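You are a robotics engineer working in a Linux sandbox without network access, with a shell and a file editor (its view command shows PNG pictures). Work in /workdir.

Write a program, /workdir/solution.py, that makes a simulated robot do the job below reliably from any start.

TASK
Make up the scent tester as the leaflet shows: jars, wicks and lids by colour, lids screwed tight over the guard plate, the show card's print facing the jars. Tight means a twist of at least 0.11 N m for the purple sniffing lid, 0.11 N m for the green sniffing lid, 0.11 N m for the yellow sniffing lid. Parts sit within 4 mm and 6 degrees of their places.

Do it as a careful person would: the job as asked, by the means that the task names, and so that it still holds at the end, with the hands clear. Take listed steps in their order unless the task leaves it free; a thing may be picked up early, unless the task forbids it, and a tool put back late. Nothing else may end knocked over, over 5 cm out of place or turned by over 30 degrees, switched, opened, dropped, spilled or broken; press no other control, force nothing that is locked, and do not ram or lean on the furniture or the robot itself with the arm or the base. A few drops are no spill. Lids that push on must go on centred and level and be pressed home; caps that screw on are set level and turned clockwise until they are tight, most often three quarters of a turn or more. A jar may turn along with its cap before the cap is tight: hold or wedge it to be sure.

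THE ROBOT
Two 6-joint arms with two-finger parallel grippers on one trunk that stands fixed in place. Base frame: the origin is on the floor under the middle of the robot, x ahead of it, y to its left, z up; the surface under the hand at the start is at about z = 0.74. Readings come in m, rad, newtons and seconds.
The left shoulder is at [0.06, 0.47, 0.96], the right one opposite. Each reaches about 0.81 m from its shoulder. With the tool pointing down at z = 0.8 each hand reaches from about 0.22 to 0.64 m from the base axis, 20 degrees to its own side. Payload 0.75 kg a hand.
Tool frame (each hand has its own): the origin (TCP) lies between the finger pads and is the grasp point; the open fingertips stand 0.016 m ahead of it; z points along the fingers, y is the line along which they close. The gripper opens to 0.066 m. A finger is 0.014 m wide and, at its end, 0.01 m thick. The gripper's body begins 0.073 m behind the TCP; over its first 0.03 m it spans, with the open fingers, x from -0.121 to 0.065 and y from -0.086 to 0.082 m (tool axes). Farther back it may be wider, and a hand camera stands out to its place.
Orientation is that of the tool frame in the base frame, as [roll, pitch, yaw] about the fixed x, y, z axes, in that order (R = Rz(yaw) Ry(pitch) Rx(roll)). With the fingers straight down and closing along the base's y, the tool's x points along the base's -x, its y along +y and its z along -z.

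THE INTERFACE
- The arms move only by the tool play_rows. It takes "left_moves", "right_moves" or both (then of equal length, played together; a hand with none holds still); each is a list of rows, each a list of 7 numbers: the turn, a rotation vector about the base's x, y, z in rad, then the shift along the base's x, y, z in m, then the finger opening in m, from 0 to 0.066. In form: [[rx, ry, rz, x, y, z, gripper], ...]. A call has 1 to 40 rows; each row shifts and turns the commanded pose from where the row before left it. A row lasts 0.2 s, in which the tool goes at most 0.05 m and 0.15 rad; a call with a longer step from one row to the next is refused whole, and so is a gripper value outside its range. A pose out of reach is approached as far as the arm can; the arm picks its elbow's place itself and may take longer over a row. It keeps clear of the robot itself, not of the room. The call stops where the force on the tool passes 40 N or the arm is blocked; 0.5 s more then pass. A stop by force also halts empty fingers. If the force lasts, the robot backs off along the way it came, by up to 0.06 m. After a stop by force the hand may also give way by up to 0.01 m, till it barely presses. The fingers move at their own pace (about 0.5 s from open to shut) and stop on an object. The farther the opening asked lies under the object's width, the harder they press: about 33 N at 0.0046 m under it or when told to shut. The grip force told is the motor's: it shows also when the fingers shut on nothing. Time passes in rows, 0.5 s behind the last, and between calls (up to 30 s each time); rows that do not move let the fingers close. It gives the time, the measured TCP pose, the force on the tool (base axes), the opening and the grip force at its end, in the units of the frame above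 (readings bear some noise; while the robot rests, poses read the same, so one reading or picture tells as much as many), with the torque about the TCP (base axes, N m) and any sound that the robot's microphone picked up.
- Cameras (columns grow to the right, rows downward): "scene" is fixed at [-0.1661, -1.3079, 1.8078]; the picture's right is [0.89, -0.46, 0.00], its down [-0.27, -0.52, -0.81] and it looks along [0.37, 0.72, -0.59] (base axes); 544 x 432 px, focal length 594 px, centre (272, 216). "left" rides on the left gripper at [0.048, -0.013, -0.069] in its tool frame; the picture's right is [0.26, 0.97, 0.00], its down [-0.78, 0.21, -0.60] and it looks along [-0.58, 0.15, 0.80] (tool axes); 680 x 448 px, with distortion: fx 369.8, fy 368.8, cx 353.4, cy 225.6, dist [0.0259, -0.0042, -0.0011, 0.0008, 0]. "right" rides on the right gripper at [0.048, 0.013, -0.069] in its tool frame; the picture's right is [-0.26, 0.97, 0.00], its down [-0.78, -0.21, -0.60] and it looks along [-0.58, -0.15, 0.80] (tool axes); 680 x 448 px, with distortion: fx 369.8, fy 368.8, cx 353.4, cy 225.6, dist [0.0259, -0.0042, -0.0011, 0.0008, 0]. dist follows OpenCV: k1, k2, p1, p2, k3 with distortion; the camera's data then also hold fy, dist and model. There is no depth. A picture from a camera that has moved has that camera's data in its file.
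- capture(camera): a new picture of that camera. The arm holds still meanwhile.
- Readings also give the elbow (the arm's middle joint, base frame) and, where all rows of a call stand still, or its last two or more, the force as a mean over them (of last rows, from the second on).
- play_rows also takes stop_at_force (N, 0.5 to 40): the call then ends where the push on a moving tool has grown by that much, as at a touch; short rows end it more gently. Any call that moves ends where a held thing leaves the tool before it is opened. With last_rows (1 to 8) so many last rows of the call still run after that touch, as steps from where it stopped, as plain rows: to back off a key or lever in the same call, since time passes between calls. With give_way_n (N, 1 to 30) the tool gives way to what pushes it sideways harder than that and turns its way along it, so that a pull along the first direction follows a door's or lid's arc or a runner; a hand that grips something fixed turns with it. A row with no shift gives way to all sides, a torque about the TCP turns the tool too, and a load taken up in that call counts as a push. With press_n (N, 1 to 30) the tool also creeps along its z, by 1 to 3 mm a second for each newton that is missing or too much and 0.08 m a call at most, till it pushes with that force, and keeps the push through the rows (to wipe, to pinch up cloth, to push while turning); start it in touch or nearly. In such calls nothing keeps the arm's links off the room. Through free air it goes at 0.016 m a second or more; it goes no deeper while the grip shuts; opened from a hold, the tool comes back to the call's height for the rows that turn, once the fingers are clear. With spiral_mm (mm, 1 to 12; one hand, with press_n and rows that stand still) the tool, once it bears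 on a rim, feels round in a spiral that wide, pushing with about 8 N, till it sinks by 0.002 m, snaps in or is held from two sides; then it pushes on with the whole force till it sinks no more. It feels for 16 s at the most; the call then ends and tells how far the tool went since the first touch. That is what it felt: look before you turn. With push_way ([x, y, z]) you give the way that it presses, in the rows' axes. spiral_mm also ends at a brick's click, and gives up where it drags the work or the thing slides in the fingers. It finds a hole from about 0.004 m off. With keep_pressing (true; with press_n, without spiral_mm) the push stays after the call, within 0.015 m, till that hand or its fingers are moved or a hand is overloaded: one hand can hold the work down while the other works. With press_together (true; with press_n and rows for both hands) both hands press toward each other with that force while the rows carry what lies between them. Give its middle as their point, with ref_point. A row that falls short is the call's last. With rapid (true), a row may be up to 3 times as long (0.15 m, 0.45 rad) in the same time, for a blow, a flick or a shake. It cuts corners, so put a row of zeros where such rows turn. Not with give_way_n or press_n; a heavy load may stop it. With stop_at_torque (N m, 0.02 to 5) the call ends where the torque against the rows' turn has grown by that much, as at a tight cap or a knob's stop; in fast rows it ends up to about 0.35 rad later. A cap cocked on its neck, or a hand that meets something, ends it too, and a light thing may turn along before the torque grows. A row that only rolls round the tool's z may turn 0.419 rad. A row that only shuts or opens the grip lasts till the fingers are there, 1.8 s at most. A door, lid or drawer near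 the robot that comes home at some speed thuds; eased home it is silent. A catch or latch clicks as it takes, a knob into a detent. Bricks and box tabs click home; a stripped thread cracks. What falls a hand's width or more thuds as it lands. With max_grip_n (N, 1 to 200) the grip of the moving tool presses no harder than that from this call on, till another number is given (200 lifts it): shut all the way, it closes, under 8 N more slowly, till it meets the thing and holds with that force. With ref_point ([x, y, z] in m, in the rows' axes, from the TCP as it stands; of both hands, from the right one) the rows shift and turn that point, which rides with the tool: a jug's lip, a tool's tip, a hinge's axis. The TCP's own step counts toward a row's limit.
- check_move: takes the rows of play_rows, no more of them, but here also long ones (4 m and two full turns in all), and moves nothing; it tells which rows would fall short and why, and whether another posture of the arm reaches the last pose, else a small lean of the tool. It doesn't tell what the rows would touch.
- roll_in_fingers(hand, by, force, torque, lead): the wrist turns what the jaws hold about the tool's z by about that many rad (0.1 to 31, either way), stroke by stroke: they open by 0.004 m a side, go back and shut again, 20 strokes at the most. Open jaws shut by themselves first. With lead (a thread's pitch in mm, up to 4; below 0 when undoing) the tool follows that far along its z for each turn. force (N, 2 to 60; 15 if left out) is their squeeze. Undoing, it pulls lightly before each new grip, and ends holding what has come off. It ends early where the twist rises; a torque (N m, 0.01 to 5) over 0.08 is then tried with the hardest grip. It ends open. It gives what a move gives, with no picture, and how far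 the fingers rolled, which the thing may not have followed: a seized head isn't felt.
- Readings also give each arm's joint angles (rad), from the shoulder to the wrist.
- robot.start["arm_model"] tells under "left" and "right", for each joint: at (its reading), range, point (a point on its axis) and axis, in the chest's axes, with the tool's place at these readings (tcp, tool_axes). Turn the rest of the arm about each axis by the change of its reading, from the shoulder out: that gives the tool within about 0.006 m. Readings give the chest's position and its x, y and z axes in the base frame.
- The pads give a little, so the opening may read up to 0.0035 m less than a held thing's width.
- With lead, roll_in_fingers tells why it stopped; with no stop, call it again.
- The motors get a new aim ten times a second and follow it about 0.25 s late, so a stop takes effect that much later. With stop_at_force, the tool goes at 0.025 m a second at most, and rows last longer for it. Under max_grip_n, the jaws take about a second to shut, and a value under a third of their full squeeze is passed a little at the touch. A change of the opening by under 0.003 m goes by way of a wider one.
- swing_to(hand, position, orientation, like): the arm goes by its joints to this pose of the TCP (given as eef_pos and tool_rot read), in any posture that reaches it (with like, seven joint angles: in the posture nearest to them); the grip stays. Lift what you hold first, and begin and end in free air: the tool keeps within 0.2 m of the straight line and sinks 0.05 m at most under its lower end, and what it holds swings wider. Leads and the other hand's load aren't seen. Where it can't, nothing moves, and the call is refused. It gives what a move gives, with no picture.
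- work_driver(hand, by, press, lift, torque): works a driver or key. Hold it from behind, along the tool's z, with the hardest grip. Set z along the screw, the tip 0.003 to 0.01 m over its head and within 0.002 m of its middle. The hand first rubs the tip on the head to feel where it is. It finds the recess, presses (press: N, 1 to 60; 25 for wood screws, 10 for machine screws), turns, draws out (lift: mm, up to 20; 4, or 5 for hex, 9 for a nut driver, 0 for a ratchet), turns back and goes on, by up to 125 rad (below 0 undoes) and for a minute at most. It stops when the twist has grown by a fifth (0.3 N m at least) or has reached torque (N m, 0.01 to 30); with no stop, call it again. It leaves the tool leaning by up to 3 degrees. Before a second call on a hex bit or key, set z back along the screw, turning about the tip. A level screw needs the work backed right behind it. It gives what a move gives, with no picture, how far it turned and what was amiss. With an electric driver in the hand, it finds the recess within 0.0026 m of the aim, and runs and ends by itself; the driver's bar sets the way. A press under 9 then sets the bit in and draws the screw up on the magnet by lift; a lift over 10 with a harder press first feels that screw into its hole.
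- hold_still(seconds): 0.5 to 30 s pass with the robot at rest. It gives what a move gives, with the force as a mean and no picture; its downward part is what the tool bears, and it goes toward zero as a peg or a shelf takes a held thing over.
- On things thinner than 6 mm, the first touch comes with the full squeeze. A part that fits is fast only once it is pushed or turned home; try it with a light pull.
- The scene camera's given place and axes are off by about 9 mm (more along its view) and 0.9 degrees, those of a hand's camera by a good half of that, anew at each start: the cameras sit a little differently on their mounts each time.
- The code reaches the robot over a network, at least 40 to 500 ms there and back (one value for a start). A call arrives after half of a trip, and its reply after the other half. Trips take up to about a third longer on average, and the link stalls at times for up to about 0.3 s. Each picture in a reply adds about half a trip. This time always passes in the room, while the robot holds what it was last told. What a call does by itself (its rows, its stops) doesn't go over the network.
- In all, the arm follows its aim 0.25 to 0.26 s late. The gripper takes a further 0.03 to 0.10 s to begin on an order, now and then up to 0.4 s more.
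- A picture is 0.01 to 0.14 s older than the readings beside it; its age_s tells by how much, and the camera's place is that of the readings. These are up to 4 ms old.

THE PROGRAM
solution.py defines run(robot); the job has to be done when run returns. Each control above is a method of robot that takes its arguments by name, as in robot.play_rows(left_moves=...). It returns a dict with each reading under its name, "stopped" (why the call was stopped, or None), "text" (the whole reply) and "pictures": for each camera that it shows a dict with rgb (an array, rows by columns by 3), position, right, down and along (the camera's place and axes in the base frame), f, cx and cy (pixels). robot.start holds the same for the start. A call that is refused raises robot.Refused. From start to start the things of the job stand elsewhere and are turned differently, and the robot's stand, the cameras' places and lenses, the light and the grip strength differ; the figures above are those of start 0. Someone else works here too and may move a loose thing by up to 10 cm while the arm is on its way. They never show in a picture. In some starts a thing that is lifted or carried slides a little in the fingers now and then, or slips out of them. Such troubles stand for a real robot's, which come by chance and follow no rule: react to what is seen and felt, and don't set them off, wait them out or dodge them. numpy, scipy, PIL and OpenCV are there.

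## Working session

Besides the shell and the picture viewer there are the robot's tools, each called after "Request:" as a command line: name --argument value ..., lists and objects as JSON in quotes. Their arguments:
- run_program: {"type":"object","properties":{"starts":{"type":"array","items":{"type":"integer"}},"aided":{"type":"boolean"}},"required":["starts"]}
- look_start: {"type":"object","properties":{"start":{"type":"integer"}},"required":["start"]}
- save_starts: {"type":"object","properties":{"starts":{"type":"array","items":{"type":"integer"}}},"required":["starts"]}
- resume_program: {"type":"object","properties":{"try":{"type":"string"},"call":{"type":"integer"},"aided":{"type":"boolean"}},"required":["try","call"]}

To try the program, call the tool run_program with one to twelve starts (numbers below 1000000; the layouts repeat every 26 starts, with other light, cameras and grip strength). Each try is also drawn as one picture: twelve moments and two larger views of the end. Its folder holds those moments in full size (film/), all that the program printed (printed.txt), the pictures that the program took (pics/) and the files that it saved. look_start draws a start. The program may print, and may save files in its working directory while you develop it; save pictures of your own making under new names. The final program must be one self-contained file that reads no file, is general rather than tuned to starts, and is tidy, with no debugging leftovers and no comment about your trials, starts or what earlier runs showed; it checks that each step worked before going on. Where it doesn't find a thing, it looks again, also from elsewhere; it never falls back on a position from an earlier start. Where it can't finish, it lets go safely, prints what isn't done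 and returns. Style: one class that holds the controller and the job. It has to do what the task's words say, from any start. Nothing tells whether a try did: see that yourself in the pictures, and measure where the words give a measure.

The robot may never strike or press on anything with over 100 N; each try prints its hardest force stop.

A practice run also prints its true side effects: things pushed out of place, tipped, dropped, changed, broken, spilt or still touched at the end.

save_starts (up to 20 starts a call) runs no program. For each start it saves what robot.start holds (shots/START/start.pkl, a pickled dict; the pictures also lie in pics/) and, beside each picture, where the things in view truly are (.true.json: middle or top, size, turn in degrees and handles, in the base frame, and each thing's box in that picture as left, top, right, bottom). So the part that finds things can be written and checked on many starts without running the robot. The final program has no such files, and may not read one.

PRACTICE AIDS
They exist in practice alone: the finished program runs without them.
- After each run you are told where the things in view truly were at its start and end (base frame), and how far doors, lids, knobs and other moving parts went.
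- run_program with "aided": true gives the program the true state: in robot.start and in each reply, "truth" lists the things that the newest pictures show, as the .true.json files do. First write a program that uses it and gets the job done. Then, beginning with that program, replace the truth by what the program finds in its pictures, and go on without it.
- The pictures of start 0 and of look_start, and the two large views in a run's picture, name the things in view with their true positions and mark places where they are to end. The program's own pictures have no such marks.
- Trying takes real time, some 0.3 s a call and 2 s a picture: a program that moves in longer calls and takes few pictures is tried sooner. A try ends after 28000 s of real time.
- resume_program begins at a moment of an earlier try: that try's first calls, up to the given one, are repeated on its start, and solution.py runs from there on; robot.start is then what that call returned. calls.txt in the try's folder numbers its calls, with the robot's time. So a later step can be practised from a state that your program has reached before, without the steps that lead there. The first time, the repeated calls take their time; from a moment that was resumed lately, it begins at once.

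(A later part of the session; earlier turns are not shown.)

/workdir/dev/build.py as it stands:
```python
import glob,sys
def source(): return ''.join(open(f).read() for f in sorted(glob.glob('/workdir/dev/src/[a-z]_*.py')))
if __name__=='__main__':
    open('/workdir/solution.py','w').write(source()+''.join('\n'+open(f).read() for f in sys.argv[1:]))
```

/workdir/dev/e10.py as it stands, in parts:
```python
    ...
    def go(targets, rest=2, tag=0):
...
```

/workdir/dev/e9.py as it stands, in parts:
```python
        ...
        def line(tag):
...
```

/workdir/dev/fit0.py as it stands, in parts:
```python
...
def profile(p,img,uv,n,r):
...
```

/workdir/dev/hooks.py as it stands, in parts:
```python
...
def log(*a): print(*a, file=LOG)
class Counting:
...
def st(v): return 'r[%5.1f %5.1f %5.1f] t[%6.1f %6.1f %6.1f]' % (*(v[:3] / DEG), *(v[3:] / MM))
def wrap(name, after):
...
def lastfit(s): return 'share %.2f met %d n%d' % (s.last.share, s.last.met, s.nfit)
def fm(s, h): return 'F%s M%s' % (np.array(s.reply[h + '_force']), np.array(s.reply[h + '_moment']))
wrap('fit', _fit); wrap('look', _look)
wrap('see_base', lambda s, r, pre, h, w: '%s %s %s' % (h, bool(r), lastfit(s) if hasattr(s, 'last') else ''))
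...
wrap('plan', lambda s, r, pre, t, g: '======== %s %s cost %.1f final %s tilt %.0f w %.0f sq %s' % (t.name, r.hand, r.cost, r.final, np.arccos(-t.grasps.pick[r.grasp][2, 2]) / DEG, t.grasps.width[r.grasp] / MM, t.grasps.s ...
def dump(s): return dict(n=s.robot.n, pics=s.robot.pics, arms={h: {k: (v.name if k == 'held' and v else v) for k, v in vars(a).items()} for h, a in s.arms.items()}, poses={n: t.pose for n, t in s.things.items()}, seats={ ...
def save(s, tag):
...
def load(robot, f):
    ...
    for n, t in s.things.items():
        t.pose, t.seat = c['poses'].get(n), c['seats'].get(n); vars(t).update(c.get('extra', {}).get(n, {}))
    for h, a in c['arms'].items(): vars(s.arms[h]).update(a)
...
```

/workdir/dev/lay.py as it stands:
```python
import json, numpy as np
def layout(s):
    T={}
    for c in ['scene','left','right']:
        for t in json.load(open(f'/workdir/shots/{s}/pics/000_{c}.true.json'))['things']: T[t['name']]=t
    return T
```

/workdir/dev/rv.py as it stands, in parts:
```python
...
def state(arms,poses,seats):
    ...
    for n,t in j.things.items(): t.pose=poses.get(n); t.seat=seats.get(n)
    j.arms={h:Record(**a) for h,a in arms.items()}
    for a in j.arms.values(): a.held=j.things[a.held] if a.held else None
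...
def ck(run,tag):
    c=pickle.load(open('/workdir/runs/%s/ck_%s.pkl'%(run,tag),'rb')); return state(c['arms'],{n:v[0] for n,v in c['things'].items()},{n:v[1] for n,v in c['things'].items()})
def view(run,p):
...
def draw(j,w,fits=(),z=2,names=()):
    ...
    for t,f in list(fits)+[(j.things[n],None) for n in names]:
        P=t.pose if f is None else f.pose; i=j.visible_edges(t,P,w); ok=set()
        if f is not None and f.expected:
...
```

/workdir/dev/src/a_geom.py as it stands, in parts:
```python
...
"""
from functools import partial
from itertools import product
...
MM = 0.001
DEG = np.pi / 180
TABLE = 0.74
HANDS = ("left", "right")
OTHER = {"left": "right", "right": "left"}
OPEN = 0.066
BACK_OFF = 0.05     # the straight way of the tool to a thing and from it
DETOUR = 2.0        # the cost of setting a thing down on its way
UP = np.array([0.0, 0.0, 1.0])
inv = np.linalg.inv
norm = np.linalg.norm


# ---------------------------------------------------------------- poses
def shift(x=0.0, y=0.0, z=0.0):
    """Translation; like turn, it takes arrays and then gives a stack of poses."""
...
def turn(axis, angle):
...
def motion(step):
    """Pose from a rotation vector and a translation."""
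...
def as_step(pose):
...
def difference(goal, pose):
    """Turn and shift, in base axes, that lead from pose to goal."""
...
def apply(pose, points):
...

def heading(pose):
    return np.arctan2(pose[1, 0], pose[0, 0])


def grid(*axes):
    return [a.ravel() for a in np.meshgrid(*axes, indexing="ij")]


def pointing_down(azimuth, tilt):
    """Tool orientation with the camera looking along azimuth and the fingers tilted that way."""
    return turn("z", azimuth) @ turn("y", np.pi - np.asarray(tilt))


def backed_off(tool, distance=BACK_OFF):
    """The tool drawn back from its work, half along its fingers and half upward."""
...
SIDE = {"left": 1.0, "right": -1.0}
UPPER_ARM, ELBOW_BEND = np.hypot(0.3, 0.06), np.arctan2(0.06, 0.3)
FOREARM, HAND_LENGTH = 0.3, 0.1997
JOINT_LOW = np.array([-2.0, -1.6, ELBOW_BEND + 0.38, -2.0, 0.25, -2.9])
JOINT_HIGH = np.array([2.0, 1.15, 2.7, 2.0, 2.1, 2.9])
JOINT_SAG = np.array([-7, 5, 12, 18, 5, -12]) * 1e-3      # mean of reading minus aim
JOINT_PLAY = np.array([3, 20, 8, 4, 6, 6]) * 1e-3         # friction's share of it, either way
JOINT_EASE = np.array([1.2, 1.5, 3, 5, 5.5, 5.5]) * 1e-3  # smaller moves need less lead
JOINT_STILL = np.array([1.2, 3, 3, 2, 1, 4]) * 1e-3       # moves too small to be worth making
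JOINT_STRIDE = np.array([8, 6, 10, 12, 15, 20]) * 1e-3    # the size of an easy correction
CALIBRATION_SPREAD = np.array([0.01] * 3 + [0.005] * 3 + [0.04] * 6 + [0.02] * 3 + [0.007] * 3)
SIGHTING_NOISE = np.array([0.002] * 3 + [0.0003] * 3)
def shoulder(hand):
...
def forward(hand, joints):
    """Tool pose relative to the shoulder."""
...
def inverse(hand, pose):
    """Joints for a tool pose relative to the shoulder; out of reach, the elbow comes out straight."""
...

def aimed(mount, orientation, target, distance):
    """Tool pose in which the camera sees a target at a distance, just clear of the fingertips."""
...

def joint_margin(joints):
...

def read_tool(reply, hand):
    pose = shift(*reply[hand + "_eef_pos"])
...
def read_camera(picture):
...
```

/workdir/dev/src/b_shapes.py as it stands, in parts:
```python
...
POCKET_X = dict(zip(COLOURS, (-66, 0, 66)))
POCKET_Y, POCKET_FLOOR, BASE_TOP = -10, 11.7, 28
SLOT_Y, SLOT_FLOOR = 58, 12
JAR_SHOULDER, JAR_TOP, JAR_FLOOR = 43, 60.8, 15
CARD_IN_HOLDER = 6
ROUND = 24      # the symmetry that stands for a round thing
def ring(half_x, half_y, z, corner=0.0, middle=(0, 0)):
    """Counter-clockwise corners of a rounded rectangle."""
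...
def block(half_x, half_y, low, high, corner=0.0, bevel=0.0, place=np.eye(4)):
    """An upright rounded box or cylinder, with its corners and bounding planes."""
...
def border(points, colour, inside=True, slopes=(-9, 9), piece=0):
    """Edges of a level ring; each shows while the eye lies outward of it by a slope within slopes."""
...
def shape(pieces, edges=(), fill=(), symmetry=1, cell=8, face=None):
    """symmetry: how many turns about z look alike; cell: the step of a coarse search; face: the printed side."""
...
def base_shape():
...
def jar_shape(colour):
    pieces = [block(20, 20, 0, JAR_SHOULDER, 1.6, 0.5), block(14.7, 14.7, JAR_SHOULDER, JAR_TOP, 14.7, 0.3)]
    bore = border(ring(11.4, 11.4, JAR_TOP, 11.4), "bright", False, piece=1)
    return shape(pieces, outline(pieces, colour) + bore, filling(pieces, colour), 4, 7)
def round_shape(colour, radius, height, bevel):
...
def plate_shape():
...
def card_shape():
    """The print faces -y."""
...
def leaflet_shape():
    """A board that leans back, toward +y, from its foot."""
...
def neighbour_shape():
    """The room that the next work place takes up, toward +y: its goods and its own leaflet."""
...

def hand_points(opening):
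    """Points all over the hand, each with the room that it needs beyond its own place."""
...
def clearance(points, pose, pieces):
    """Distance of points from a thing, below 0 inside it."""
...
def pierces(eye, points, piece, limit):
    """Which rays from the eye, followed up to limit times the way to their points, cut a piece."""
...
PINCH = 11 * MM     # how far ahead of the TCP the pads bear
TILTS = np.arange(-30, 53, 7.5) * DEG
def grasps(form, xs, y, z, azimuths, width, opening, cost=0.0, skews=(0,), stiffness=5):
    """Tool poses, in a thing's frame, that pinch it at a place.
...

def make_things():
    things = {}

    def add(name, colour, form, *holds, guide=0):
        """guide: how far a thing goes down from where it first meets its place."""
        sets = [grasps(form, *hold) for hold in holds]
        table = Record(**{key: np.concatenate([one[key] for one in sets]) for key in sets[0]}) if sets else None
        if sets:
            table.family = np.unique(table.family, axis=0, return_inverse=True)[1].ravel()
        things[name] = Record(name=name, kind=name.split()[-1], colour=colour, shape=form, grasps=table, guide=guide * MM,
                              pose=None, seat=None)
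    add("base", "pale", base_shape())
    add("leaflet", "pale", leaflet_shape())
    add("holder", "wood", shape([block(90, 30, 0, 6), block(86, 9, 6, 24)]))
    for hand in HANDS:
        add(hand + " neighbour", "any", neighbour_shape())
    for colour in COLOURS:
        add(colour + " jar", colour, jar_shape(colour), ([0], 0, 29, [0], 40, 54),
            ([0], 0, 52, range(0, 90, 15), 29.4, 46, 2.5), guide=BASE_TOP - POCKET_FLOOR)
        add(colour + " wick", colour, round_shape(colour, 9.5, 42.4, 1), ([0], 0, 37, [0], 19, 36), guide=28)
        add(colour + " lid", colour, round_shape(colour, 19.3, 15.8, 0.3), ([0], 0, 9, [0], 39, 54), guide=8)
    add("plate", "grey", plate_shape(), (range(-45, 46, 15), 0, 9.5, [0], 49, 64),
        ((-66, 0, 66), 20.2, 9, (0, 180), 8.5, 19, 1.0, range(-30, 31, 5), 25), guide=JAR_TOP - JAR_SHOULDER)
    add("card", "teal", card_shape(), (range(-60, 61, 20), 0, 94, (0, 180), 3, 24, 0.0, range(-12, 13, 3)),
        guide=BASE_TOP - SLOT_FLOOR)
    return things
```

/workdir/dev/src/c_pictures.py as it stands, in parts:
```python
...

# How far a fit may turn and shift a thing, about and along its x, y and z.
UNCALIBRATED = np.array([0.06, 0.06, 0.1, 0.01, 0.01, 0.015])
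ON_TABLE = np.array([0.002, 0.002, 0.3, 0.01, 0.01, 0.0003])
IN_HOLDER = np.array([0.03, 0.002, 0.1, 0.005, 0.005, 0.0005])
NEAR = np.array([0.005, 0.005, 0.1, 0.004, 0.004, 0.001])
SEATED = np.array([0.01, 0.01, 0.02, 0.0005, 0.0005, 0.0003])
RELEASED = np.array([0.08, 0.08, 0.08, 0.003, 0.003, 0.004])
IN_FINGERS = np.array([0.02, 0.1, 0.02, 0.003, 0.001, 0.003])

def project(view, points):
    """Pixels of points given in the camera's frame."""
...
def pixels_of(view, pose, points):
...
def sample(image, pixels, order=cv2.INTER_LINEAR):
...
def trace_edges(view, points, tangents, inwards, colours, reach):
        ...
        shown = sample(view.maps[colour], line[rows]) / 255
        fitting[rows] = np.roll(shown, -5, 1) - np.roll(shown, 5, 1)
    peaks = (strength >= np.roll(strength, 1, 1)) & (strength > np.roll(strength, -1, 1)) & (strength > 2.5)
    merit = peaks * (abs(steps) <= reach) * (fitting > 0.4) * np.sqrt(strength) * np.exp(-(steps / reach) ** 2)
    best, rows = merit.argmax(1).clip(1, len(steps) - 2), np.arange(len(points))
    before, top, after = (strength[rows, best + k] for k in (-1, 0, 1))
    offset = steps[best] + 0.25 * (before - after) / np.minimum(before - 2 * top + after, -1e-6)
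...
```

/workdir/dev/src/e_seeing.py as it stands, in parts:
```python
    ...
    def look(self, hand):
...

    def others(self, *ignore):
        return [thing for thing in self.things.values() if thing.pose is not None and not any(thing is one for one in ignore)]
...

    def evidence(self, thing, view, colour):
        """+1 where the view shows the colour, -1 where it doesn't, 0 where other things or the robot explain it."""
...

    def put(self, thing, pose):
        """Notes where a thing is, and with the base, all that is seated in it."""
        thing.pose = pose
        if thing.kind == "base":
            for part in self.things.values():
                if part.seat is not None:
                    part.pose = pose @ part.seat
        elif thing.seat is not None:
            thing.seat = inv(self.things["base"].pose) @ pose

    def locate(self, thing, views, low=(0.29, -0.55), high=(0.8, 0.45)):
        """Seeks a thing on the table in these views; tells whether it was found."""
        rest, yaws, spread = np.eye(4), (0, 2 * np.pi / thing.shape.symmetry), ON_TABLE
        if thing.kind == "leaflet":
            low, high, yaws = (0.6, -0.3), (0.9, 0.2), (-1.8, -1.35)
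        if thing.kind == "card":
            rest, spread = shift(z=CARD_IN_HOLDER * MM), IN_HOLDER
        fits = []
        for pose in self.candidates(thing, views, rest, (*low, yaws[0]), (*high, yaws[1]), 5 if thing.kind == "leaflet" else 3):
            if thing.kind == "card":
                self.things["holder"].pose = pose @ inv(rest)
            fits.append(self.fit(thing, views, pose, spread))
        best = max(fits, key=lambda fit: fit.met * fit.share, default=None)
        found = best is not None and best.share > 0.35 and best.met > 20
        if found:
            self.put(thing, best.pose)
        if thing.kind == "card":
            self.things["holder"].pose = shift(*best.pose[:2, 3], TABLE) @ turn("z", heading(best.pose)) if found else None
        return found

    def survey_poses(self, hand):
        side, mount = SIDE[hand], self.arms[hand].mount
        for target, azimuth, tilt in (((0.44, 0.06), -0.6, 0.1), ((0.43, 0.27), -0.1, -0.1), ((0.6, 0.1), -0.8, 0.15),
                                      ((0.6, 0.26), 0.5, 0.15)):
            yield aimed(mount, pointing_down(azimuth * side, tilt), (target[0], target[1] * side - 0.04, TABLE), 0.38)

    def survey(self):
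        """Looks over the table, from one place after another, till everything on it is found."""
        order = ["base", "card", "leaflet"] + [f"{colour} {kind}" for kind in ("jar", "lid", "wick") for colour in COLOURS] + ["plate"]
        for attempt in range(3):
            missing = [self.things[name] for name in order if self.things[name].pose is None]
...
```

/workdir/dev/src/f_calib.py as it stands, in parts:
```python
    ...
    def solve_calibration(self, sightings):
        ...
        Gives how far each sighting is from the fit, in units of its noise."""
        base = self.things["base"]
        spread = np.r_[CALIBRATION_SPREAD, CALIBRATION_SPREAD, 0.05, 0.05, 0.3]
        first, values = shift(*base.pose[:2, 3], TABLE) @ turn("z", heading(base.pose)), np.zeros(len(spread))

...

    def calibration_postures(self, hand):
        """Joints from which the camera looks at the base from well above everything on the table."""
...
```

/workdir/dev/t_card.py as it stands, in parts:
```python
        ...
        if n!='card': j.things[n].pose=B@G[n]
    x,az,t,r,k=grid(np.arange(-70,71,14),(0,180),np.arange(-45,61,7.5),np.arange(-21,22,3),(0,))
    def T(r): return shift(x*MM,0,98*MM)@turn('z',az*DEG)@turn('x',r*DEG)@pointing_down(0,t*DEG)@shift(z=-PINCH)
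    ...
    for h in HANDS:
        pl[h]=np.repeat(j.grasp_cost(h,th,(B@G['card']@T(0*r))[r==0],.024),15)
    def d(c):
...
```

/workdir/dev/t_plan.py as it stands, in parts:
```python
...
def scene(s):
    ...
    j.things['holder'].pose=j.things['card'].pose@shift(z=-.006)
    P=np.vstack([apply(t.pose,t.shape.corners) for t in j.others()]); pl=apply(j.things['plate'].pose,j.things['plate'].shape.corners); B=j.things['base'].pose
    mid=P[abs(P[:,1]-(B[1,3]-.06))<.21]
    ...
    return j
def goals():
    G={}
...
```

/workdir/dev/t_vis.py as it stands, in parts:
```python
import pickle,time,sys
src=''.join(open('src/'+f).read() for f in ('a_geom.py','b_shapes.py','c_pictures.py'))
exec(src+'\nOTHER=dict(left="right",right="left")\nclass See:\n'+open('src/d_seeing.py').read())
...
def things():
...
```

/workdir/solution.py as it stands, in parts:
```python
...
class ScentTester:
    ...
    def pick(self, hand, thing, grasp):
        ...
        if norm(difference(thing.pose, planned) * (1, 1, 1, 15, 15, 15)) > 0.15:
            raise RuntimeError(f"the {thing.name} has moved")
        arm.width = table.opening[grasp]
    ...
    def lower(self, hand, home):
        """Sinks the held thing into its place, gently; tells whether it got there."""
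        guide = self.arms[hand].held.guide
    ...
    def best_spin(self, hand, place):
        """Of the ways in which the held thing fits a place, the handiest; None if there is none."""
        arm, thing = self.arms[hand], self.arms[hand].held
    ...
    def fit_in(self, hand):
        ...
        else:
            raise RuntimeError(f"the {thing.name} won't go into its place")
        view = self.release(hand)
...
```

Request:
run_program --starts '[1,15]' --aided true

```text
start 1: the program ran to its end; ended at 252 s after 172 calls; force stops 0; side effects: none; picture: runs/017_start1/film.png
truly, at the start (base frame, m): tester base middle [0.417, 0.062, 0.754], turned -87.0 degrees; purple scent jar middle [0.627, 0.214, 0.77], turned -129.0 degrees; purple scent wick middle [0.534, 0.261, 0.762], turned 129.0 degrees; green scent jar middle [0.339, 0.272, 0.77], turned 177.0 degrees; green scent wick middle [0.535, 0.345, 0.762], turned 124.0 degrees; yellow scent jar middle [0.471, 0.219, 0.77], turned -62.0 degrees; yellow scent wick middle [0.412, 0.244, 0.762], turned 55.0 degrees; guard plate middle [0.607, 0.041, 0.747], turned -70.0 degrees; teal show card middle [0.601, -0.172, 0.801], turned -81.0 degrees; purple sniffing lid middle [0.429, -0.255, 0.748], turned -12.0 degrees; green sniffing lid middle [0.478, -0.131, 0.748], turned 36.0 degrees; yellow sniffing lid middle [0.361, -0.145, 0.748], turned 22.0 degrees; small left-foot grey bear slipper middle [0.387, 0.511, 0.773], turned -88.0 degrees; purple size ticket middle [0.541, 0.505, 0.767], turned -90.0 degrees; grey size ticket middle [0.577, 0.505, 0.767], turned -90.0 degrees; ticket holder middle [0.595, 0.505, 0.75], turned -90.0 degrees
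truly, at the end (base frame, m): tester base middle [0.417, 0.062, 0.754], turned -87.0 degrees; purple scent jar middle [0.627, 0.214, 0.77], turned -129.0 degrees; purple scent wick middle [0.534, 0.261, 0.762], turned 129.0 degrees; green scent jar middle [0.339, 0.272, 0.77], turned 177.0 degrees; green scent wick middle [0.535, 0.345, 0.762], turned 124.0 degrees; yellow scent jar middle [0.471, 0.219, 0.77], turned -62.0 degrees; yellow scent wick middle [0.412, 0.244, 0.762], turned 55.0 degrees; guard plate middle [0.607, 0.041, 0.747], turned -70.0 degrees; teal show card middle [0.604, -0.17, 0.801], turned -81.0 degrees; purple sniffing lid middle [0.429, -0.255, 0.748], turned -12.0 degrees; green sniffing lid middle [0.478, -0.131, 0.748], turned 36.0 degrees; yellow sniffing lid middle [0.361, -0.145, 0.748], turned 22.0 degrees; card holder middle [0.601, -0.171, 0.752], turned -81.0 degrees; small left-foot grey bear slipper middle [0.387, 0.511, 0.773], turned -88.0 degrees; ticket holder middle [0.595, 0.505, 0.75], turned -90.0 degrees; pink size ticket middle [0.613, 0.505, 0.767], turned -90.0 degrees

start 15: the program ran to its end; ended at 246 s after 172 calls; force stops 0; side effects: none; picture: runs/017_start15/film.png
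truly, at the start (base frame, m): tester base middle [0.389, 0.073, 0.754], turned -91.0 degrees; purple scent jar middle [0.614, 0.212, 0.77], turned -110.0 degrees; purple scent wick middle [0.632, 0.295, 0.762], turned 73.0 degrees; green scent jar middle [0.421, 0.279, 0.77], turned -178.0 degrees; green scent wick middle [0.723, 0.284, 0.762], turned 109.0 degrees; yellow scent jar middle [0.507, 0.206, 0.77], turned -130.0 degrees; yellow scent wick middle [0.477, 0.325, 0.762], turned -105.0 degrees; guard plate middle [0.604, 0.071, 0.747], turned 108.0 degrees; teal show card middle [0.577, -0.214, 0.801], turned -92.0 degrees; purple sniffing lid middle [0.483, -0.206, 0.748], turned 108.0 degrees; green sniffing lid middle [0.511, -0.045, 0.748], turned 82.0 degrees; yellow sniffing lid middle [0.391, -0.178, 0.748], turned -103.0 degrees; small left-foot grey bear slipper middle [0.387, 0.511, 0.773], turned -88.0 degrees; purple size ticket middle [0.541, 0.505, 0.767], turned -90.0 degrees; grey size ticket middle [0.577, 0.505, 0.767], turned -90.0 degrees; pink size ticket middle [0.613, 0.505, 0.767], turned -90.0 degrees
truly, at the end (base frame, m): tester base middle [0.389, 0.073, 0.754], turned -91.0 degrees; purple scent jar middle [0.614, 0.212, 0.77], turned -110.0 degrees; purple scent wick middle [0.632, 0.295, 0.762], turned 73.0 degrees; green scent jar middle [0.421, 0.279, 0.77], turned -178.0 degrees; green scent wick middle [0.723, 0.284, 0.762], turned 109.0 degrees; yellow scent jar middle [0.507, 0.206, 0.77], turned -130.0 degrees; yellow scent wick middle [0.477, 0.325, 0.762], turned -105.0 degrees; guard plate middle [0.604, 0.071, 0.747], turned 108.0 degrees; teal show card middle [0.58, -0.213, 0.801], turned -92.0 degrees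; purple sniffing lid middle [0.483, -0.206, 0.748], turned 108.0 degrees; green sniffing lid middle [0.511, -0.045, 0.748], turned 82.0 degrees; yellow sniffing lid middle [0.391, -0.178, 0.748], turned -103.0 degrees; card holder middle [0.579, -0.213, 0.752], turned -92.0 degrees; small left-foot grey bear slipper middle [0.387, 0.511, 0.773], turned -88.0 degrees; purple size ticket middle [0.541, 0.505, 0.767], turned -90.0 degrees; tester leaflet middle [0.785, -0.046, 0.873], turned -91.0 degrees
```

```bash
cd /workdir/dev; cat > t_id.py <<'E'
import pickle,numpy as np,cv2,glob
F=sorted(glob.glob('/workdir/runs/017_*/id.pkl'))
W=240;im=np.full((5*200,6*W,3),255,np.uint8); rng=np.array([15,60,30,20,20,20])
cols=[(255,0,0),(0,140,0),(0,0,255),(200,0,200)]
for fi,f in enumerate(F):
  D=pickle.load(open(f,'rb'))
  for k in range(5):
    R=[d for d in D if d[0]==k]
    for h in range(2):
      A=np.array([d[2][h] for d in R])*1e3; J=np.array([d[3][h] for d in R])*1e3
      for j in range(6):
        x=(A[:,j]-A[0,j])/rng[j]; y=(J[:,j]-A[:,j])/rng[j]
        o=np.array([j*W+W//2,k*200+100]); cv2.line(im,(j*W+5,int(o[1])),(j*W+W-5,int(o[1])),(180,180,180)); cv2.rectangle(im,(j*W,k*200),(j*W+W,k*200+200),(0,0,0))
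        P=(o+np.c_[x*110,-y*100]).astype(np.int32); cv2.polylines(im,[P[1:28]],False,cols[2*fi+h],1,cv2.LINE_AA)
        for p in P[28:]: cv2.circle(im,tuple(map(int,p)),2,cols[2*fi+h],-1)
        if fi==0 and h==0: cv2.putText(im,'q%d=%.2f +-%d'%(j+1,A[0,j]/1e3,rng[j]),(j*W+5,k*200+14),0,.45,(0,0,0))
cv2.imwrite('/tmp/o.png',im)
E
python3 t_id.py
```

```text
(no output)
```

View /tmp/o.png

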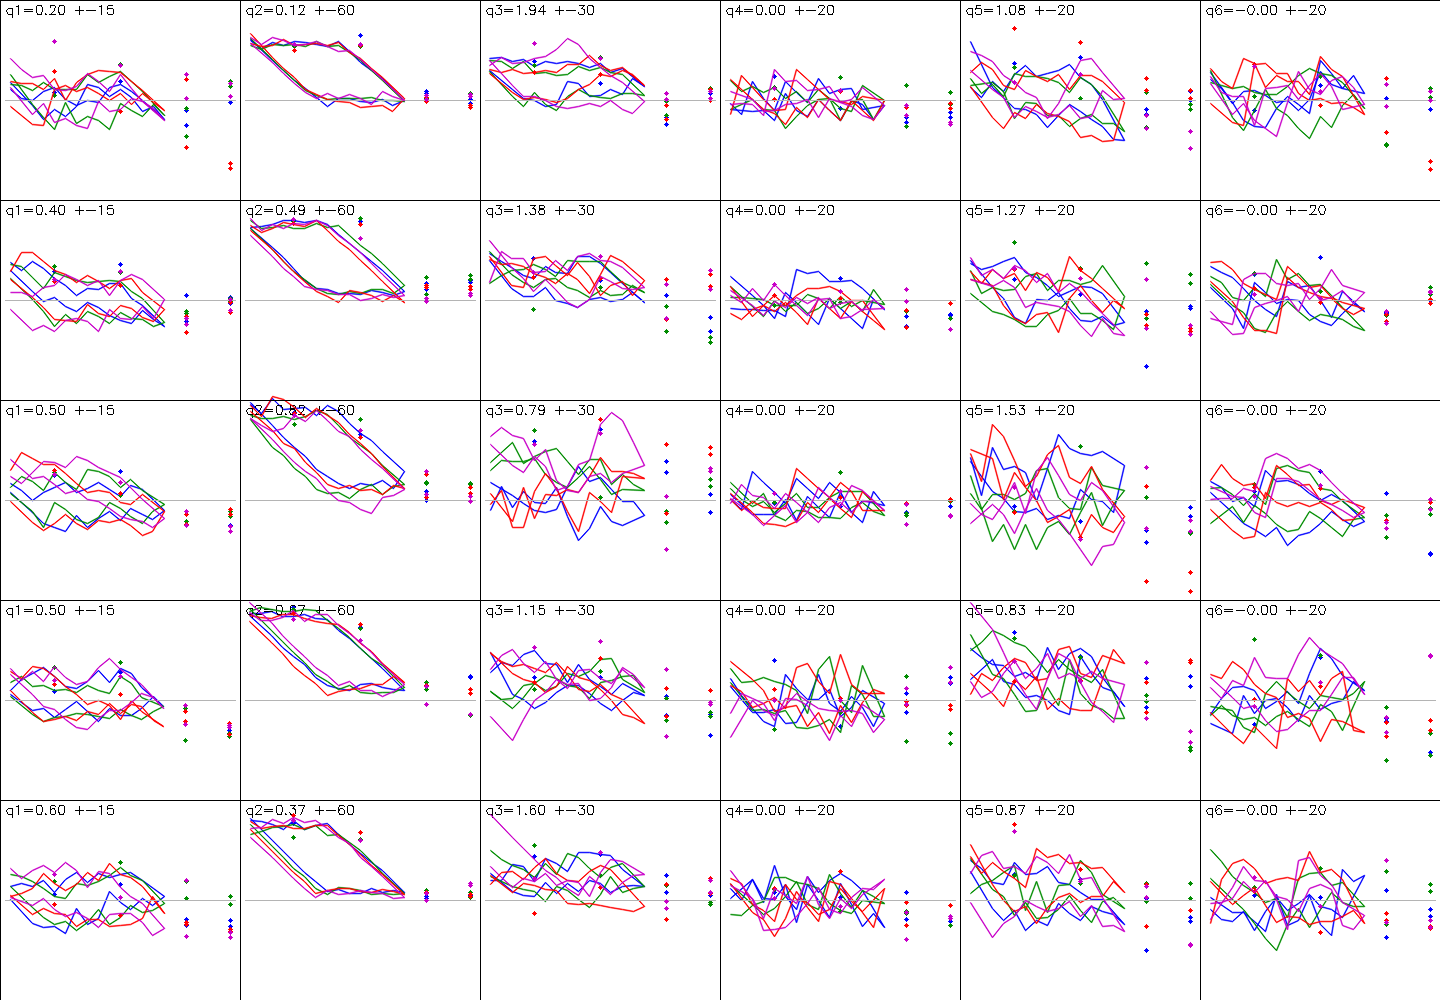

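```bash
cd /workdir/dev; python3 - <<'E'
from rv import *
import re
R=[]
for s in range(26):
    d=pickle.load(open('/workdir/shots/%d/start.pkl'%s,'rb'))
    for h in HANDS: R.append((inverse(h,inv(shoulder(h))@read_tool(d,h))-np.delete(d[h+'_joint angles'],2))*1e3)
R=np.array(R); print(R.mean(0),R.std(0))
for pos,rot,q in [([0.3806,0.0056,0.8246],[3.084,-0.002,1.089],[0.997,0.949,0.831,-0.058,1.354,3.061]),([0.3808, 0.0048, 0.8214],[-3.122, 0.051, 2.754],[0.995, 0.969, 0.803, -0.052, 1.381, 1.393]),([0.3816, 0.009, 0.8504],[-3.1, 0.026, -2.944],[0.997, 0.967, 0.709, -0.047, 1.478, 0.803]),([0.3814, 0.0075, 0.8354],[-3.079, 0.019, -2.077],[1.0, 0.93,0.831, -0.063, 1.358, -0.052])]:
    print((inverse('right',inv(shoulder('right'))@read_tool({'right_eef_pos':pos,'right_tool_rot':rot},'right'))-q)*1e3)
for f in sorted(glob.glob('/workdir/runs/017_*/id.pkl')):
  D=pickle.load(open(f,'rb'))
  for k in (0,2,3):
    R=[d for d in D if d[0]==k]
    for i,h in enumerate(HANDS):
      A=np.array([d[2][i] for d in R]); J=np.array([d[3][i] for d in R])
      idx=[10,11,12,13,14,22,23,24,25,26,27]
      E=difference(forward(h,J),forward(h,A))[idx]; dE=np.r_[np.diff(E[:5],axis=0),np.diff(E[5:],axis=0)]
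      L=(J-A)[idx]; dL=np.r_[np.diff(L[:5],axis=0),np.diff(L[5:],axis=0)]
      print(k,h,'cart',dE.std(0)*1e3,'joint',dL.std(0)*1e3,'down',L[:5].mean(0)*1e3,'up',L[5:].mean(0)*1e3)
E
```

```text
[  0.07  -1.56   2.02  -0.45  -1.09   1.04] [  0.70   0.94   1.18   0.71   1.03   0.96]
[  0.56  -1.69   2.30  -0.54   0.09   1.61]
[  0.32  -2.42   3.44  -2.77  -2.41   1.15]
[ -0.99  -1.41   1.31  -0.85  -0.54   0.70]
[ -0.41  -0.55   0.60   0.36  -0.08   0.14]
0 left cart [  2.90   3.66   1.41   0.60   0.49   0.66] joint [  1.37   2.74   2.09   3.80   1.87   2.51] down [ -0.72  -1.07   3.36  -2.00  -5.51   4.34] up [  0.83  33.96  11.77   0.37   3.36   1.72]
0 right cart [  2.05   2.85   1.90   0.35   0.21   0.55] joint [  1.09   1.58   1.52   2.44   2.27   2.11] down [ -1.56   0.15   1.29  -1.63  -4.46  -2.06] up [  1.94  32.32  10.09   2.08   3.22   2.33]
2 left cart [  4.41   7.55   2.35   0.84   0.59   2.22] joint [  1.17   5.55   4.10   3.95   5.36   2.92] down [ -2.20  10.98   0.80  -1.01   1.22  -4.08] up [  1.55  55.72  -0.10   1.40   6.34   1.86]
2 right cart [  2.81   3.29   0.76   0.59   0.53   1.02] joint [  1.55   2.82   3.45   1.63   3.42   1.88] down [ -1.97   7.21   6.41  -2.22  -1.02  -4.81] up [  2.73  49.52  10.61  -0.41   0.47   0.87]
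3 left cart [  3.84   1.71   0.97   0.55   0.49   0.57] joint [  1.28   1.41   2.45   4.52   2.04   2.30] down [ -1.29   7.69  -0.10  -1.83   3.37   0.57] up [  3.15  51.43  11.53  -0.21   7.13   0.45]
3 right cart [  3.04   1.87   1.30   0.39   0.54   0.55] joint [  0.84   1.55   2.42   3.52   1.40   1.35] down [ -1.86   5.04   5.57  -1.80  -1.85   1.29] up [  2.26  53.91   2.61   4.14  11.77  -3.31]
0 left cart [  2.85   4.80   2.73   0.57   0.70   1.00] joint [  1.61   3.25   1.36   3.56   3.06   2.83] down [ -0.14  -3.48   7.16  -2.09  -6.30  -1.02] up [  2.04  33.41   8.56   0.10   5.01   5.02]
0 right cart [  3.11   4.00   2.32   0.63   0.52   1.02] joint [  1.31   3.77   2.01   3.38   1.80   3.72] down [ -1.18   1.00  -1.89  -1.97  -0.93   2.28] up [  3.49  34.96  11.78   0.69   6.01   0.83]
2 left cart [  3.45   5.30   0.93   0.60   0.68   2.01] joint [  1.56   5.58   5.60   2.28   5.18   2.14] down [ -3.70   5.98   8.93  -1.19  -5.12  -2.39] up [  5.39  55.62  -0.73  -1.17   8.58   3.60]
2 right cart [  3.26   4.98   2.34   0.65   0.42   2.01] joint [  1.02   4.60   4.36   2.21   3.43   2.09] down [ -3.10  -0.76  20.05  -1.14  -9.10  -1.81] up [  4.39  46.01  17.67   0.59  -1.23   2.17]
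3 left cart [  3.03   4.68   2.78   0.65   0.76   1.90] joint [  1.30   2.40   2.17   2.31   3.51   4.43] down [ -2.17   9.99  -2.73  -0.52   3.51  -0.38] up [  3.80  50.13  10.61   0.15   5.47   4.61]
3 right cart [  2.72   3.60   1.18   0.78   0.61   1.41] joint [  1.53   3.57   3.74   2.72   3.76   3.31] down [ -0.35   5.65   5.03  -3.52  -0.11   1.84] up [  3.88  49.65  11.39  -0.96   3.92   3.77]
```

```bash
cd /workdir/dev; sed -e 's/np.arange(-45,61,7.5)/np.arange(-45,91,7.5)/; s/np.arange(-70,71,14)/np.array([-68,-40,0,40,68])/; s/np.arange(-21,22,3),(0,))/np.arange(-12,13,3),(0,))/; s/\[r==0\],.024),15)/[r==0],.024),9)/' t_card.py > t_card2.py; python3 t_card2.py; python3 - <<'E'
from t_plan import *
for s in (4,17,25):
    j=scene(s); print(s,[(n,j.things[n].pose[:2,3]*1000,round(heading(j.things[n].pose)/DEG)) for n in ('base','card')])
E
```

```text
 0 pickR   0   7/  0( 0.5) placeR   0   7/  0( 0.4) placeL ----------------- both   0   7/  0( 0.8)
 1 pickR   0  22/ -3( 1.6) placeR  40  30/  0( 1.9) placeL   0   7/  0( 0.4) both  40  30/  0( 2.6)
 2 pickR   0  22/  0( 1.0) placeR  40  37/  0( 2.7) placeL   0  22/  0( 0.9) both  40  37/  0( 3.1)
 3 pickR   0   7/ -3( 1.0) placeR   0   7/  0( 0.3) placeL   0 -22/  0( 1.2) both   0   0/  6( 2.0)
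 4 pickR  40  30/ -6( 3.6) placeR   0   0/  0( 0.3) placeL   0  15/  0( 0.6) both -----------------
 5 pickR  40  -7/ 12( 5.6) placeR   0   0/  0( 0.3) placeL ----------------- both  40   7/-12( 5.8)
 6 pickR   0   0/  0( 0.3) placeR   0  15/  0( 0.7) placeL -68  45/  0( 4.1) both   0  15/  0( 1.1)
 7 pickR   0  15/  0( 0.7) placeR   0   0/  0( 0.4) placeL   0  22/  0( 0.8) both   0   7/  0( 1.1)
 8 pickR   0 -15/  6( 2.1) placeR  40  30/  0( 2.1) placeL -40  22/  0( 1.5) both   0 -37/  6( 4.2)
 9 pickR   0 -22/  6( 2.4) placeR   0   7/  0( 0.6) placeL -68  37/  0( 3.5) both   0  22/ -6( 2.8)
10 pickR   0   7/  0( 0.5) placeR   0   0/  0( 0.2) placeL   0   7/  0( 0.4) both   0  -7/  0( 1.0)
11 pickR   0   0/  0( 0.3) placeR  40  22/  0( 1.6) placeL -40  22/  0( 1.3) both  40  22/  0( 2.0)
12 pickR   0   7/  0( 0.6) placeR  40  22/  0( 1.6) placeL -40  30/  0( 2.5) both  40  22/  0( 2.1)
13 pickR   0   0/  0( 0.3) placeR  40  22/  0( 1.5) placeL -40  22/  0( 1.8) both  40  22/  0( 1.9)
14 pickR   0   0/  6( 1.5) placeR   0   0/  0( 0.2) placeL  40  37/  0( 2.8) both   0   0/  6( 1.7)
15 pickR   0   7/  0( 0.5) placeR  40  22/  0( 1.4) placeL   0   0/  0( 0.3) both  40  22/  0( 1.8)
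16 pickR   0   0/  0( 0.3) placeR   0   0/  0( 0.3) placeL  40  37/  0( 2.6) both   0   0/  0( 0.6)
17 pickR   0  15/ -3( 1.1) placeR   0  22/  0( 1.0) placeL   0  15/  0( 0.7) both -----------------
18 pickR   0   0/  0( 0.4) placeR   0   0/  0( 0.3) placeL  40  22/  0( 1.3) both   0   0/  0( 0.7)
19 pickR   0   0/  0( 0.4) placeR   0   0/  0( 0.2) placeL   0   7/  0( 0.5) both   0   0/  0( 0.8)
20 pickR   0   0/  0( 0.3) placeR   0  15/  0( 0.7) placeL -68  45/  0( 4.2) both   0  15/  0( 1.0)
21 pickR   0   0/  0( 0.4) placeR  40  22/  0( 1.8) placeL -40  30/  0( 2.1) both  40  22/  0( 2.2)
22 pickR   0   0/  0( 0.2) placeR   0   0/  0( 0.3) placeL -40  37/  0( 2.9) both   0   0/  0( 0.7)
23 pickR   0   0/  0( 0.4) placeR   0  15/  0( 0.6) placeL -40  30/  0( 1.9) both   0  15/  0( 1.0)
24 pickR   0   0/  0( 0.4) placeR   0  15/  0( 0.8) placeL -68  60/  0( 6.3) both   0  15/  0( 1.2)
25 pickR   0   0/  0( 0.7) placeR ----------------- placeL -40  15/  0( 1.2) both -----------------
4 [('base', array([448.00, -35.00]), 85), ('card', array([659.00, -226.00]), -89)]
17 [('base', array([454.00, -48.00]), 3), ('card', array([618.00, -230.00]), -88)]
25 [('base', array([444.00, -94.00]), -43), ('card', array([626.00, -344.00]), -75)]
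```

```bash
cd /workdir/dev; cp -r src old/src_1400; python3 - <<'E'
def sub(f,a,b,n=1):
    s=open('src/'+f).read(); assert s.count(a)>=1,(f,a); open('src/'+f,'w').write(s.replace(a,b) if n==0 else s.replace(a,b,n))
f='a_geom.py'
sub(f,'from functools import partial','from functools import lru_cache, partial')
sub(f,'''BACK_OFF = 0.05     # the straight way of the tool to a thing and from it
DETOUR = 2.0        # the cost of setting a thing down on its way
''','''BACK_OFF = 0.05     # the straight way of the tool to a thing and from it
HOVER = 0.008       # how far over its place a thing is lined up
DETOUR = 2.0        # the cost of a change of grasp on a thing's way
FULL_GRIP = 200     # N; no limit
LID_GRIP = 12       # N; the fingers slip on a tight lid well before its thread is harmed
TIGHT = 0.25        # N m at the wrist: the 0.11 that is asked, the wrist's own friction and a margin
''')
sub(f,'''def heading(pose):
    return np.arctan2(pose[1, 0], pose[0, 0])
''','''def heading(pose):
    return np.arctan2(-pose[0, 1], pose[1, 1])


def footing(pose, height=None):
    """The upright frame at a pose's origin, or at another height."""
    return shift(*pose[:2, 3], pose[2, 3] if height is None else height) @ turn("z", heading(pose))


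def about(point, pose):
    """A motion that is carried out about a point, in base axes."""
    return shift(*point) @ pose @ shift(*-np.asarray(point))
''')
sub(f,'''JOINT_SAG = np.array([-7, 5, 12, 18, 5, -12]) * 1e-3      # mean of reading minus aim
JOINT_PLAY = np.array([3, 20, 8, 4, 6, 6]) * 1e-3         # friction's share of it, either way
JOINT_EASE = np.array([1.2, 1.5, 3, 5, 5.5, 5.5]) * 1e-3  # smaller moves need less lead
JOINT_STILL = np.array([1.2, 3, 3, 2, 1, 4]) * 1e-3       # moves too small to be worth making
JOINT_STRIDE = np.array([8, 6, 10, 12, 15, 20]) * 1e-3    # the size of an easy correction
''','''JOINT_EASE = np.array([1.2, 1.5, 3, 5, 5.5, 5.5]) * 1e-3  # smaller moves need less lead
JOINT_STILL = np.array([1.2, 4, 3, 2, 1.5, 4]) * 1e-3     # moves too small to be worth making
JOINT_STRIDE = np.array([8, 4, 8, 12, 15, 20]) * 1e-3     # the size of an easy correction
''')
sub(f,'''def aimed(mount''','''def lags(joints):
    """How far the joints rest from their aims: by a sag, and by friction's play either way of it."""
    _, lean, elbow, _, wrist, _ = joints
    load = UPPER_ARM * np.sin(lean + ELBOW_BEND) + FOREARM * np.sin(lean + elbow) + 0.06 * np.sin(lean + elbow + wrist)
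    return np.array([[0.5, 61.5 * load - 5, 6.5, -0.5, 1.5, 0.5], [3, 32.5 * load + 5, 5, 2.5, 4.5, 5]]) * 1e-3


def aimed(mount''')
sub(f,'''def read_tool(reply''','''def azimuth_from(hand, point):
    return np.arctan2(*(point - shoulder(hand)[:3, 3])[1::-1])


def read_tool(reply''')

f='b_shapes.py'
sub(f,'''JAR_SHOULDER, JAR_TOP, JAR_FLOOR = 43, 60.8, 15
''','''JAR_SHOULDER, JAR_TOP, JAR_BORE = 43, 60.8, 11.4
RIM = POCKET_FLOOR + JAR_TOP
THREAD_START, THREAD_END, THREAD_PITCH = 66.7, 61, 2.8
''')
sub(f,'''    bore = border(ring(11.4, 11.4, JAR_TOP, 11.4), "bright", False, piece=1)''','''    bore = border(ring(JAR_BORE, JAR_BORE, JAR_TOP, JAR_BORE), "plain", False, piece=1)''')
sub(f,'''def hand_points(opening):''','''@lru_cache(maxsize=None)
def hand_points(opening):''')
s=open('src/'+f).read(); i=s.index('def make_things():')
s=s[:i]+'''def make_things():
    """All things by name; the parts stand in the order of the leaflet."""
    things = {}

    def add(name, colour, form, holds=(), home=(0, 0, 0), meets=0, let_go=None, rests=(np.eye(4),)):
        """home: where a part ends on the base; meets, let_go: its height as it first touches there, and as it is let go.

        rests: the ways in which it may lie on the table."""
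        sets = [grasps(form, *hold) for hold in holds]
        table = Record(**{key: np.concatenate([one[key] for one in sets]) for key in sets[0]}) if sets else None
        if sets:
            table.family = np.unique(table.family, axis=0, return_inverse=True)[1].ravel()
        let_go = let_go or home[2]
        things[name] = Record(name=name, kind=name.split()[-1], colour=colour, shape=form, grasps=table, rests=rests,
                              home=shift(*np.array(home) * MM), drop=(let_go - home[2]) * MM, guide=(meets - let_go) * MM,
                              pose=None, seat=None, turned=0.0, tight=False)

    def toppled(radius, height):
        return np.eye(4), shift(z=radius * MM) @ turn("y", np.pi / 2) @ shift(z=-height / 2 * MM)
    add("base", "pale", base_shape())
    add("leaflet", "pale", leaflet_shape())
    add("holder", "wood", shape([block(90, 30, 0, 6), block(86, 9, 6, 24)]))
    for hand in HANDS:
        add(hand + " neighbour", "any", neighbour_shape())
    for colour, x in POCKET_X.items():
        add(colour + " jar", colour, jar_shape(colour), [([0], 0, 29, [0], 40, 54), ([0], 0, 52, range(0, 90, 15), 29.4, 46, 2.5)],
            (x, POCKET_Y, POCKET_FLOOR), BASE_TOP, rests=toppled(20, JAR_TOP))
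    for colour, x in POCKET_X.items():
        add(colour + " wick", colour, round_shape(colour, 9.5, 42.4, 1), [([0], 0, 37, [0], 19, 36)],
            (x, POCKET_Y, 27.2), RIM, RIM - 27, toppled(9.5, 42.4))
    add("plate", "grey", plate_shape(),
        [(range(-45, 46, 15), 0, 9.5, [0], 49, 64), ((-66, 0, 66), 20.2, 9, (0, 180), 8.5, 19, 1.0, range(-30, 31, 5), 25)],
        (0, POCKET_Y, 45), RIM - 9.6)
    for colour, x in POCKET_X.items():
        add(colour + " lid", colour, round_shape(colour, 19.3, 15.8, 0.3), [([0], 0, 9.5, [0], 39, 54)],
            (x, POCKET_Y, THREAD_END), RIM, THREAD_START)
    add("card", "teal", card_shape(), [(range(-66, 67, 22), 0, 94, (0, 180), 3, 24, 0.0, range(-12, 13, 3))],
        (0, SLOT_Y, SLOT_FLOOR), BASE_TOP, rests=[shift(z=CARD_IN_HOLDER * MM)])
    return things
'''
open('src/'+f,'w').write(s)

f='c_pictures.py'
sub(f,'''# How far a fit may turn''','''# The weights of red, green and blue that tell a colour from grey, even under glare.
TINTS = {"purple": (0.3, -1, 0.7), "green": (-0.6, 1, -0.4), "yellow": (0.3, 0.7, -1), "teal": (-1, 0.5, 0.5)}

# How far a fit may turn''')
sub(f,'''SEATED = np.array([0.01, 0.01, 0.02, 0.0005, 0.0005, 0.0003])
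RELEASED = np.array([0.08, 0.08, 0.08, 0.003, 0.003, 0.004])
''','''OTHER_EYE = np.array([0.01, 0.01, 0.02, 0.003, 0.003, 0.003])
RELEASED = np.array([0.08, 0.08, 0.08, 0.002, 0.002, 0.004])
ON_THREAD = np.array([0.03, 0.03, 0.01, 0.0005, 0.0005, 0.003])
''')
sub(f,'''        fitting[rows] = np.roll(shown, -5, 1) - np.roll(shown, 5, 1)
''','''        fitting[rows] = np.roll(shown, -5, 1) - np.roll(shown, 5, 1)
        if colour in TINTS and reach <= 4:
            tint = profile[rows] @ TINTS[colour] / (profile[rows].mean(2) + 10)
            fitting[rows] += np.roll(tint, -4, 1) - np.roll(tint, 4, 1) > 0.06
''')
E
cat > src/d_arms.py <<'E'


class ScentTester:
    """The controller of the two arms and the job that they do. A hitch in any step raises RuntimeError."""

    def __init__(self, robot):
        self.robot = robot
        self.reply = robot.start
        self.things = make_things()
        self.parts = [thing for thing in self.things.values() if thing.grasps]
        self.base = self.things["base"]
        self.arms = {}
        for hand in HANDS:
            tool = read_tool(robot.start, hand)
            joints = inverse(hand, inv(shoulder(hand)) @ tool)
            mount = inv(tool) @ read_camera(robot.start["pictures"][hand])
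            self.arms[hand] = Record(joints=joints, aim=joints, sag=np.zeros(6), width=OPEN, opening=OPEN,
                                     given_mount=mount, mount=mount, root=shoulder(hand), offsets=np.zeros(6),
                                     white=np.full(3, 170.0), calibrated=False, held=None, grip=None, gripped=0.0)

    # ------------------------------------------------------------ moving

    def take_over(self):
        """Commands each arm to the pose that it reads, so that its aim is known from then on."""
        start = self.robot.start
        for hand in HANDS:
            self.note(self.robot.swing_to(hand=hand, position=start[hand + "_eef_pos"], orientation=start[hand + "_tool_rot"],
                                          like=start[hand + "_joint angles"]))

    def tool(self, hand, joints=None):
        """Where the tool truly is at these joint readings."""
        arm = self.arms[hand]
        return arm.root @ forward(hand, (arm.joints if joints is None else joints) + arm.offsets)

    def joints_for(self, hand, pose):
        arm = self.arms[hand]
        return inverse(hand, inv(arm.root) @ pose) - arm.offsets

    def note(self, reply):
        self.reply = reply
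        for hand, arm in self.arms.items():
            arm.joints = inverse(hand, inv(shoulder(hand)) @ read_tool(reply, hand))
            arm.opening = reply[hand + "_opening"]
            if arm.held:
                arm.held.pose = self.tool(hand) @ arm.grip

    def play(self, hand, aims, rest=2, **options):
        """Commands a row of joint aims."""
        arm = self.arms[hand]
        poses = forward(hand, np.array([arm.aim, *aims]))
        rows = []
        for step in difference(poses[1:], poses[:-1]) if len(aims) else []:
            count = int(max(norm(step[:3]) / 0.145, norm(step[3:]) / 0.048)) + 1
            rows += [[*(step / count).tolist(), arm.width]] * count
        rows += [[0.0] * 6 + [arm.width]] * rest
        for first in range(0, len(rows), 40):
            self.note(self.robot.play_rows(**{hand + "_moves": rows[first:first + 40]}, **options))
            if self.reply["stopped"]:
                arm.aim = arm.joints
                raise RuntimeError(f"the {hand} arm was stopped: {self.reply['stopped']}")
        if len(aims):
            arm.aim = aims[-1]
        if arm.held and arm.opening < arm.gripped - min(0.008, arm.gripped / 2):
            raise RuntimeError(f"the {arm.held.name} has slipped from the fingers")

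    def follow(self, hand, waypoints, pace=0.04, free=True):
        """Moves through joint waypoints, aiming past each by the joints' friction.

        In free air, a share of the error that is left is put down to the arm's own sag."""
        arm = self.arms[hand]
        aims, last = [], arm.joints
        sag, play = lags(last)
        lead = np.clip((arm.aim + arm.sag + sag - last) / play, -1, 1) * (0.5, 0.7, 0.5, 0.5, 0.5, 0.5)
        for joints in np.clip(waypoints, JOINT_LOW - 0.12, JOINT_HIGH + 0.12):
            change = joints - last
            lead = np.where(abs(change) > 1e-4, np.tanh(change / JOINT_EASE), lead)
            step = difference(*forward(hand, np.array([joints, last])))
            count = int(max(norm(step[3:]), 0.3 * norm(step[:3]), 0.2 * abs(change).max()) / pace) + 1
            for target in np.linspace(last, joints, count + 1)[1:]:
                sag, play = lags(target)
                aims.append(target + lead * play - sag - arm.sag)
            last = joints
        self.play(hand, aims)
        if free:
            arm.sag = np.clip(arm.sag + 0.3 * (arm.joints - last), -0.015, 0.015)

    def correction(self, hand, goal, point):
        """Joints that bring a point of the tool to its place at goal, sparing joints that need hardly move."""
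        joints = self.arms[hand].joints
        weight = 1 / np.array([0.01, 0.01, 0.005, 0.0003, 0.0003, 0.001])
        target, probe = goal @ shift(*point), np.vstack([np.zeros(6), 1e-5 * np.eye(6)])
        scale = JOINT_STRIDE * max(1.0, abs(self.joints_for(hand, goal) - joints).max() / 0.01)
        free, change = np.ones(6, bool), np.zeros(6)
        for sweep in range(5):
            errors = difference(target, self.tool(hand, joints + change + probe) @ shift(*point)) * weight
            slope = (errors[0] - errors[1:]).T / 1e-5 * free
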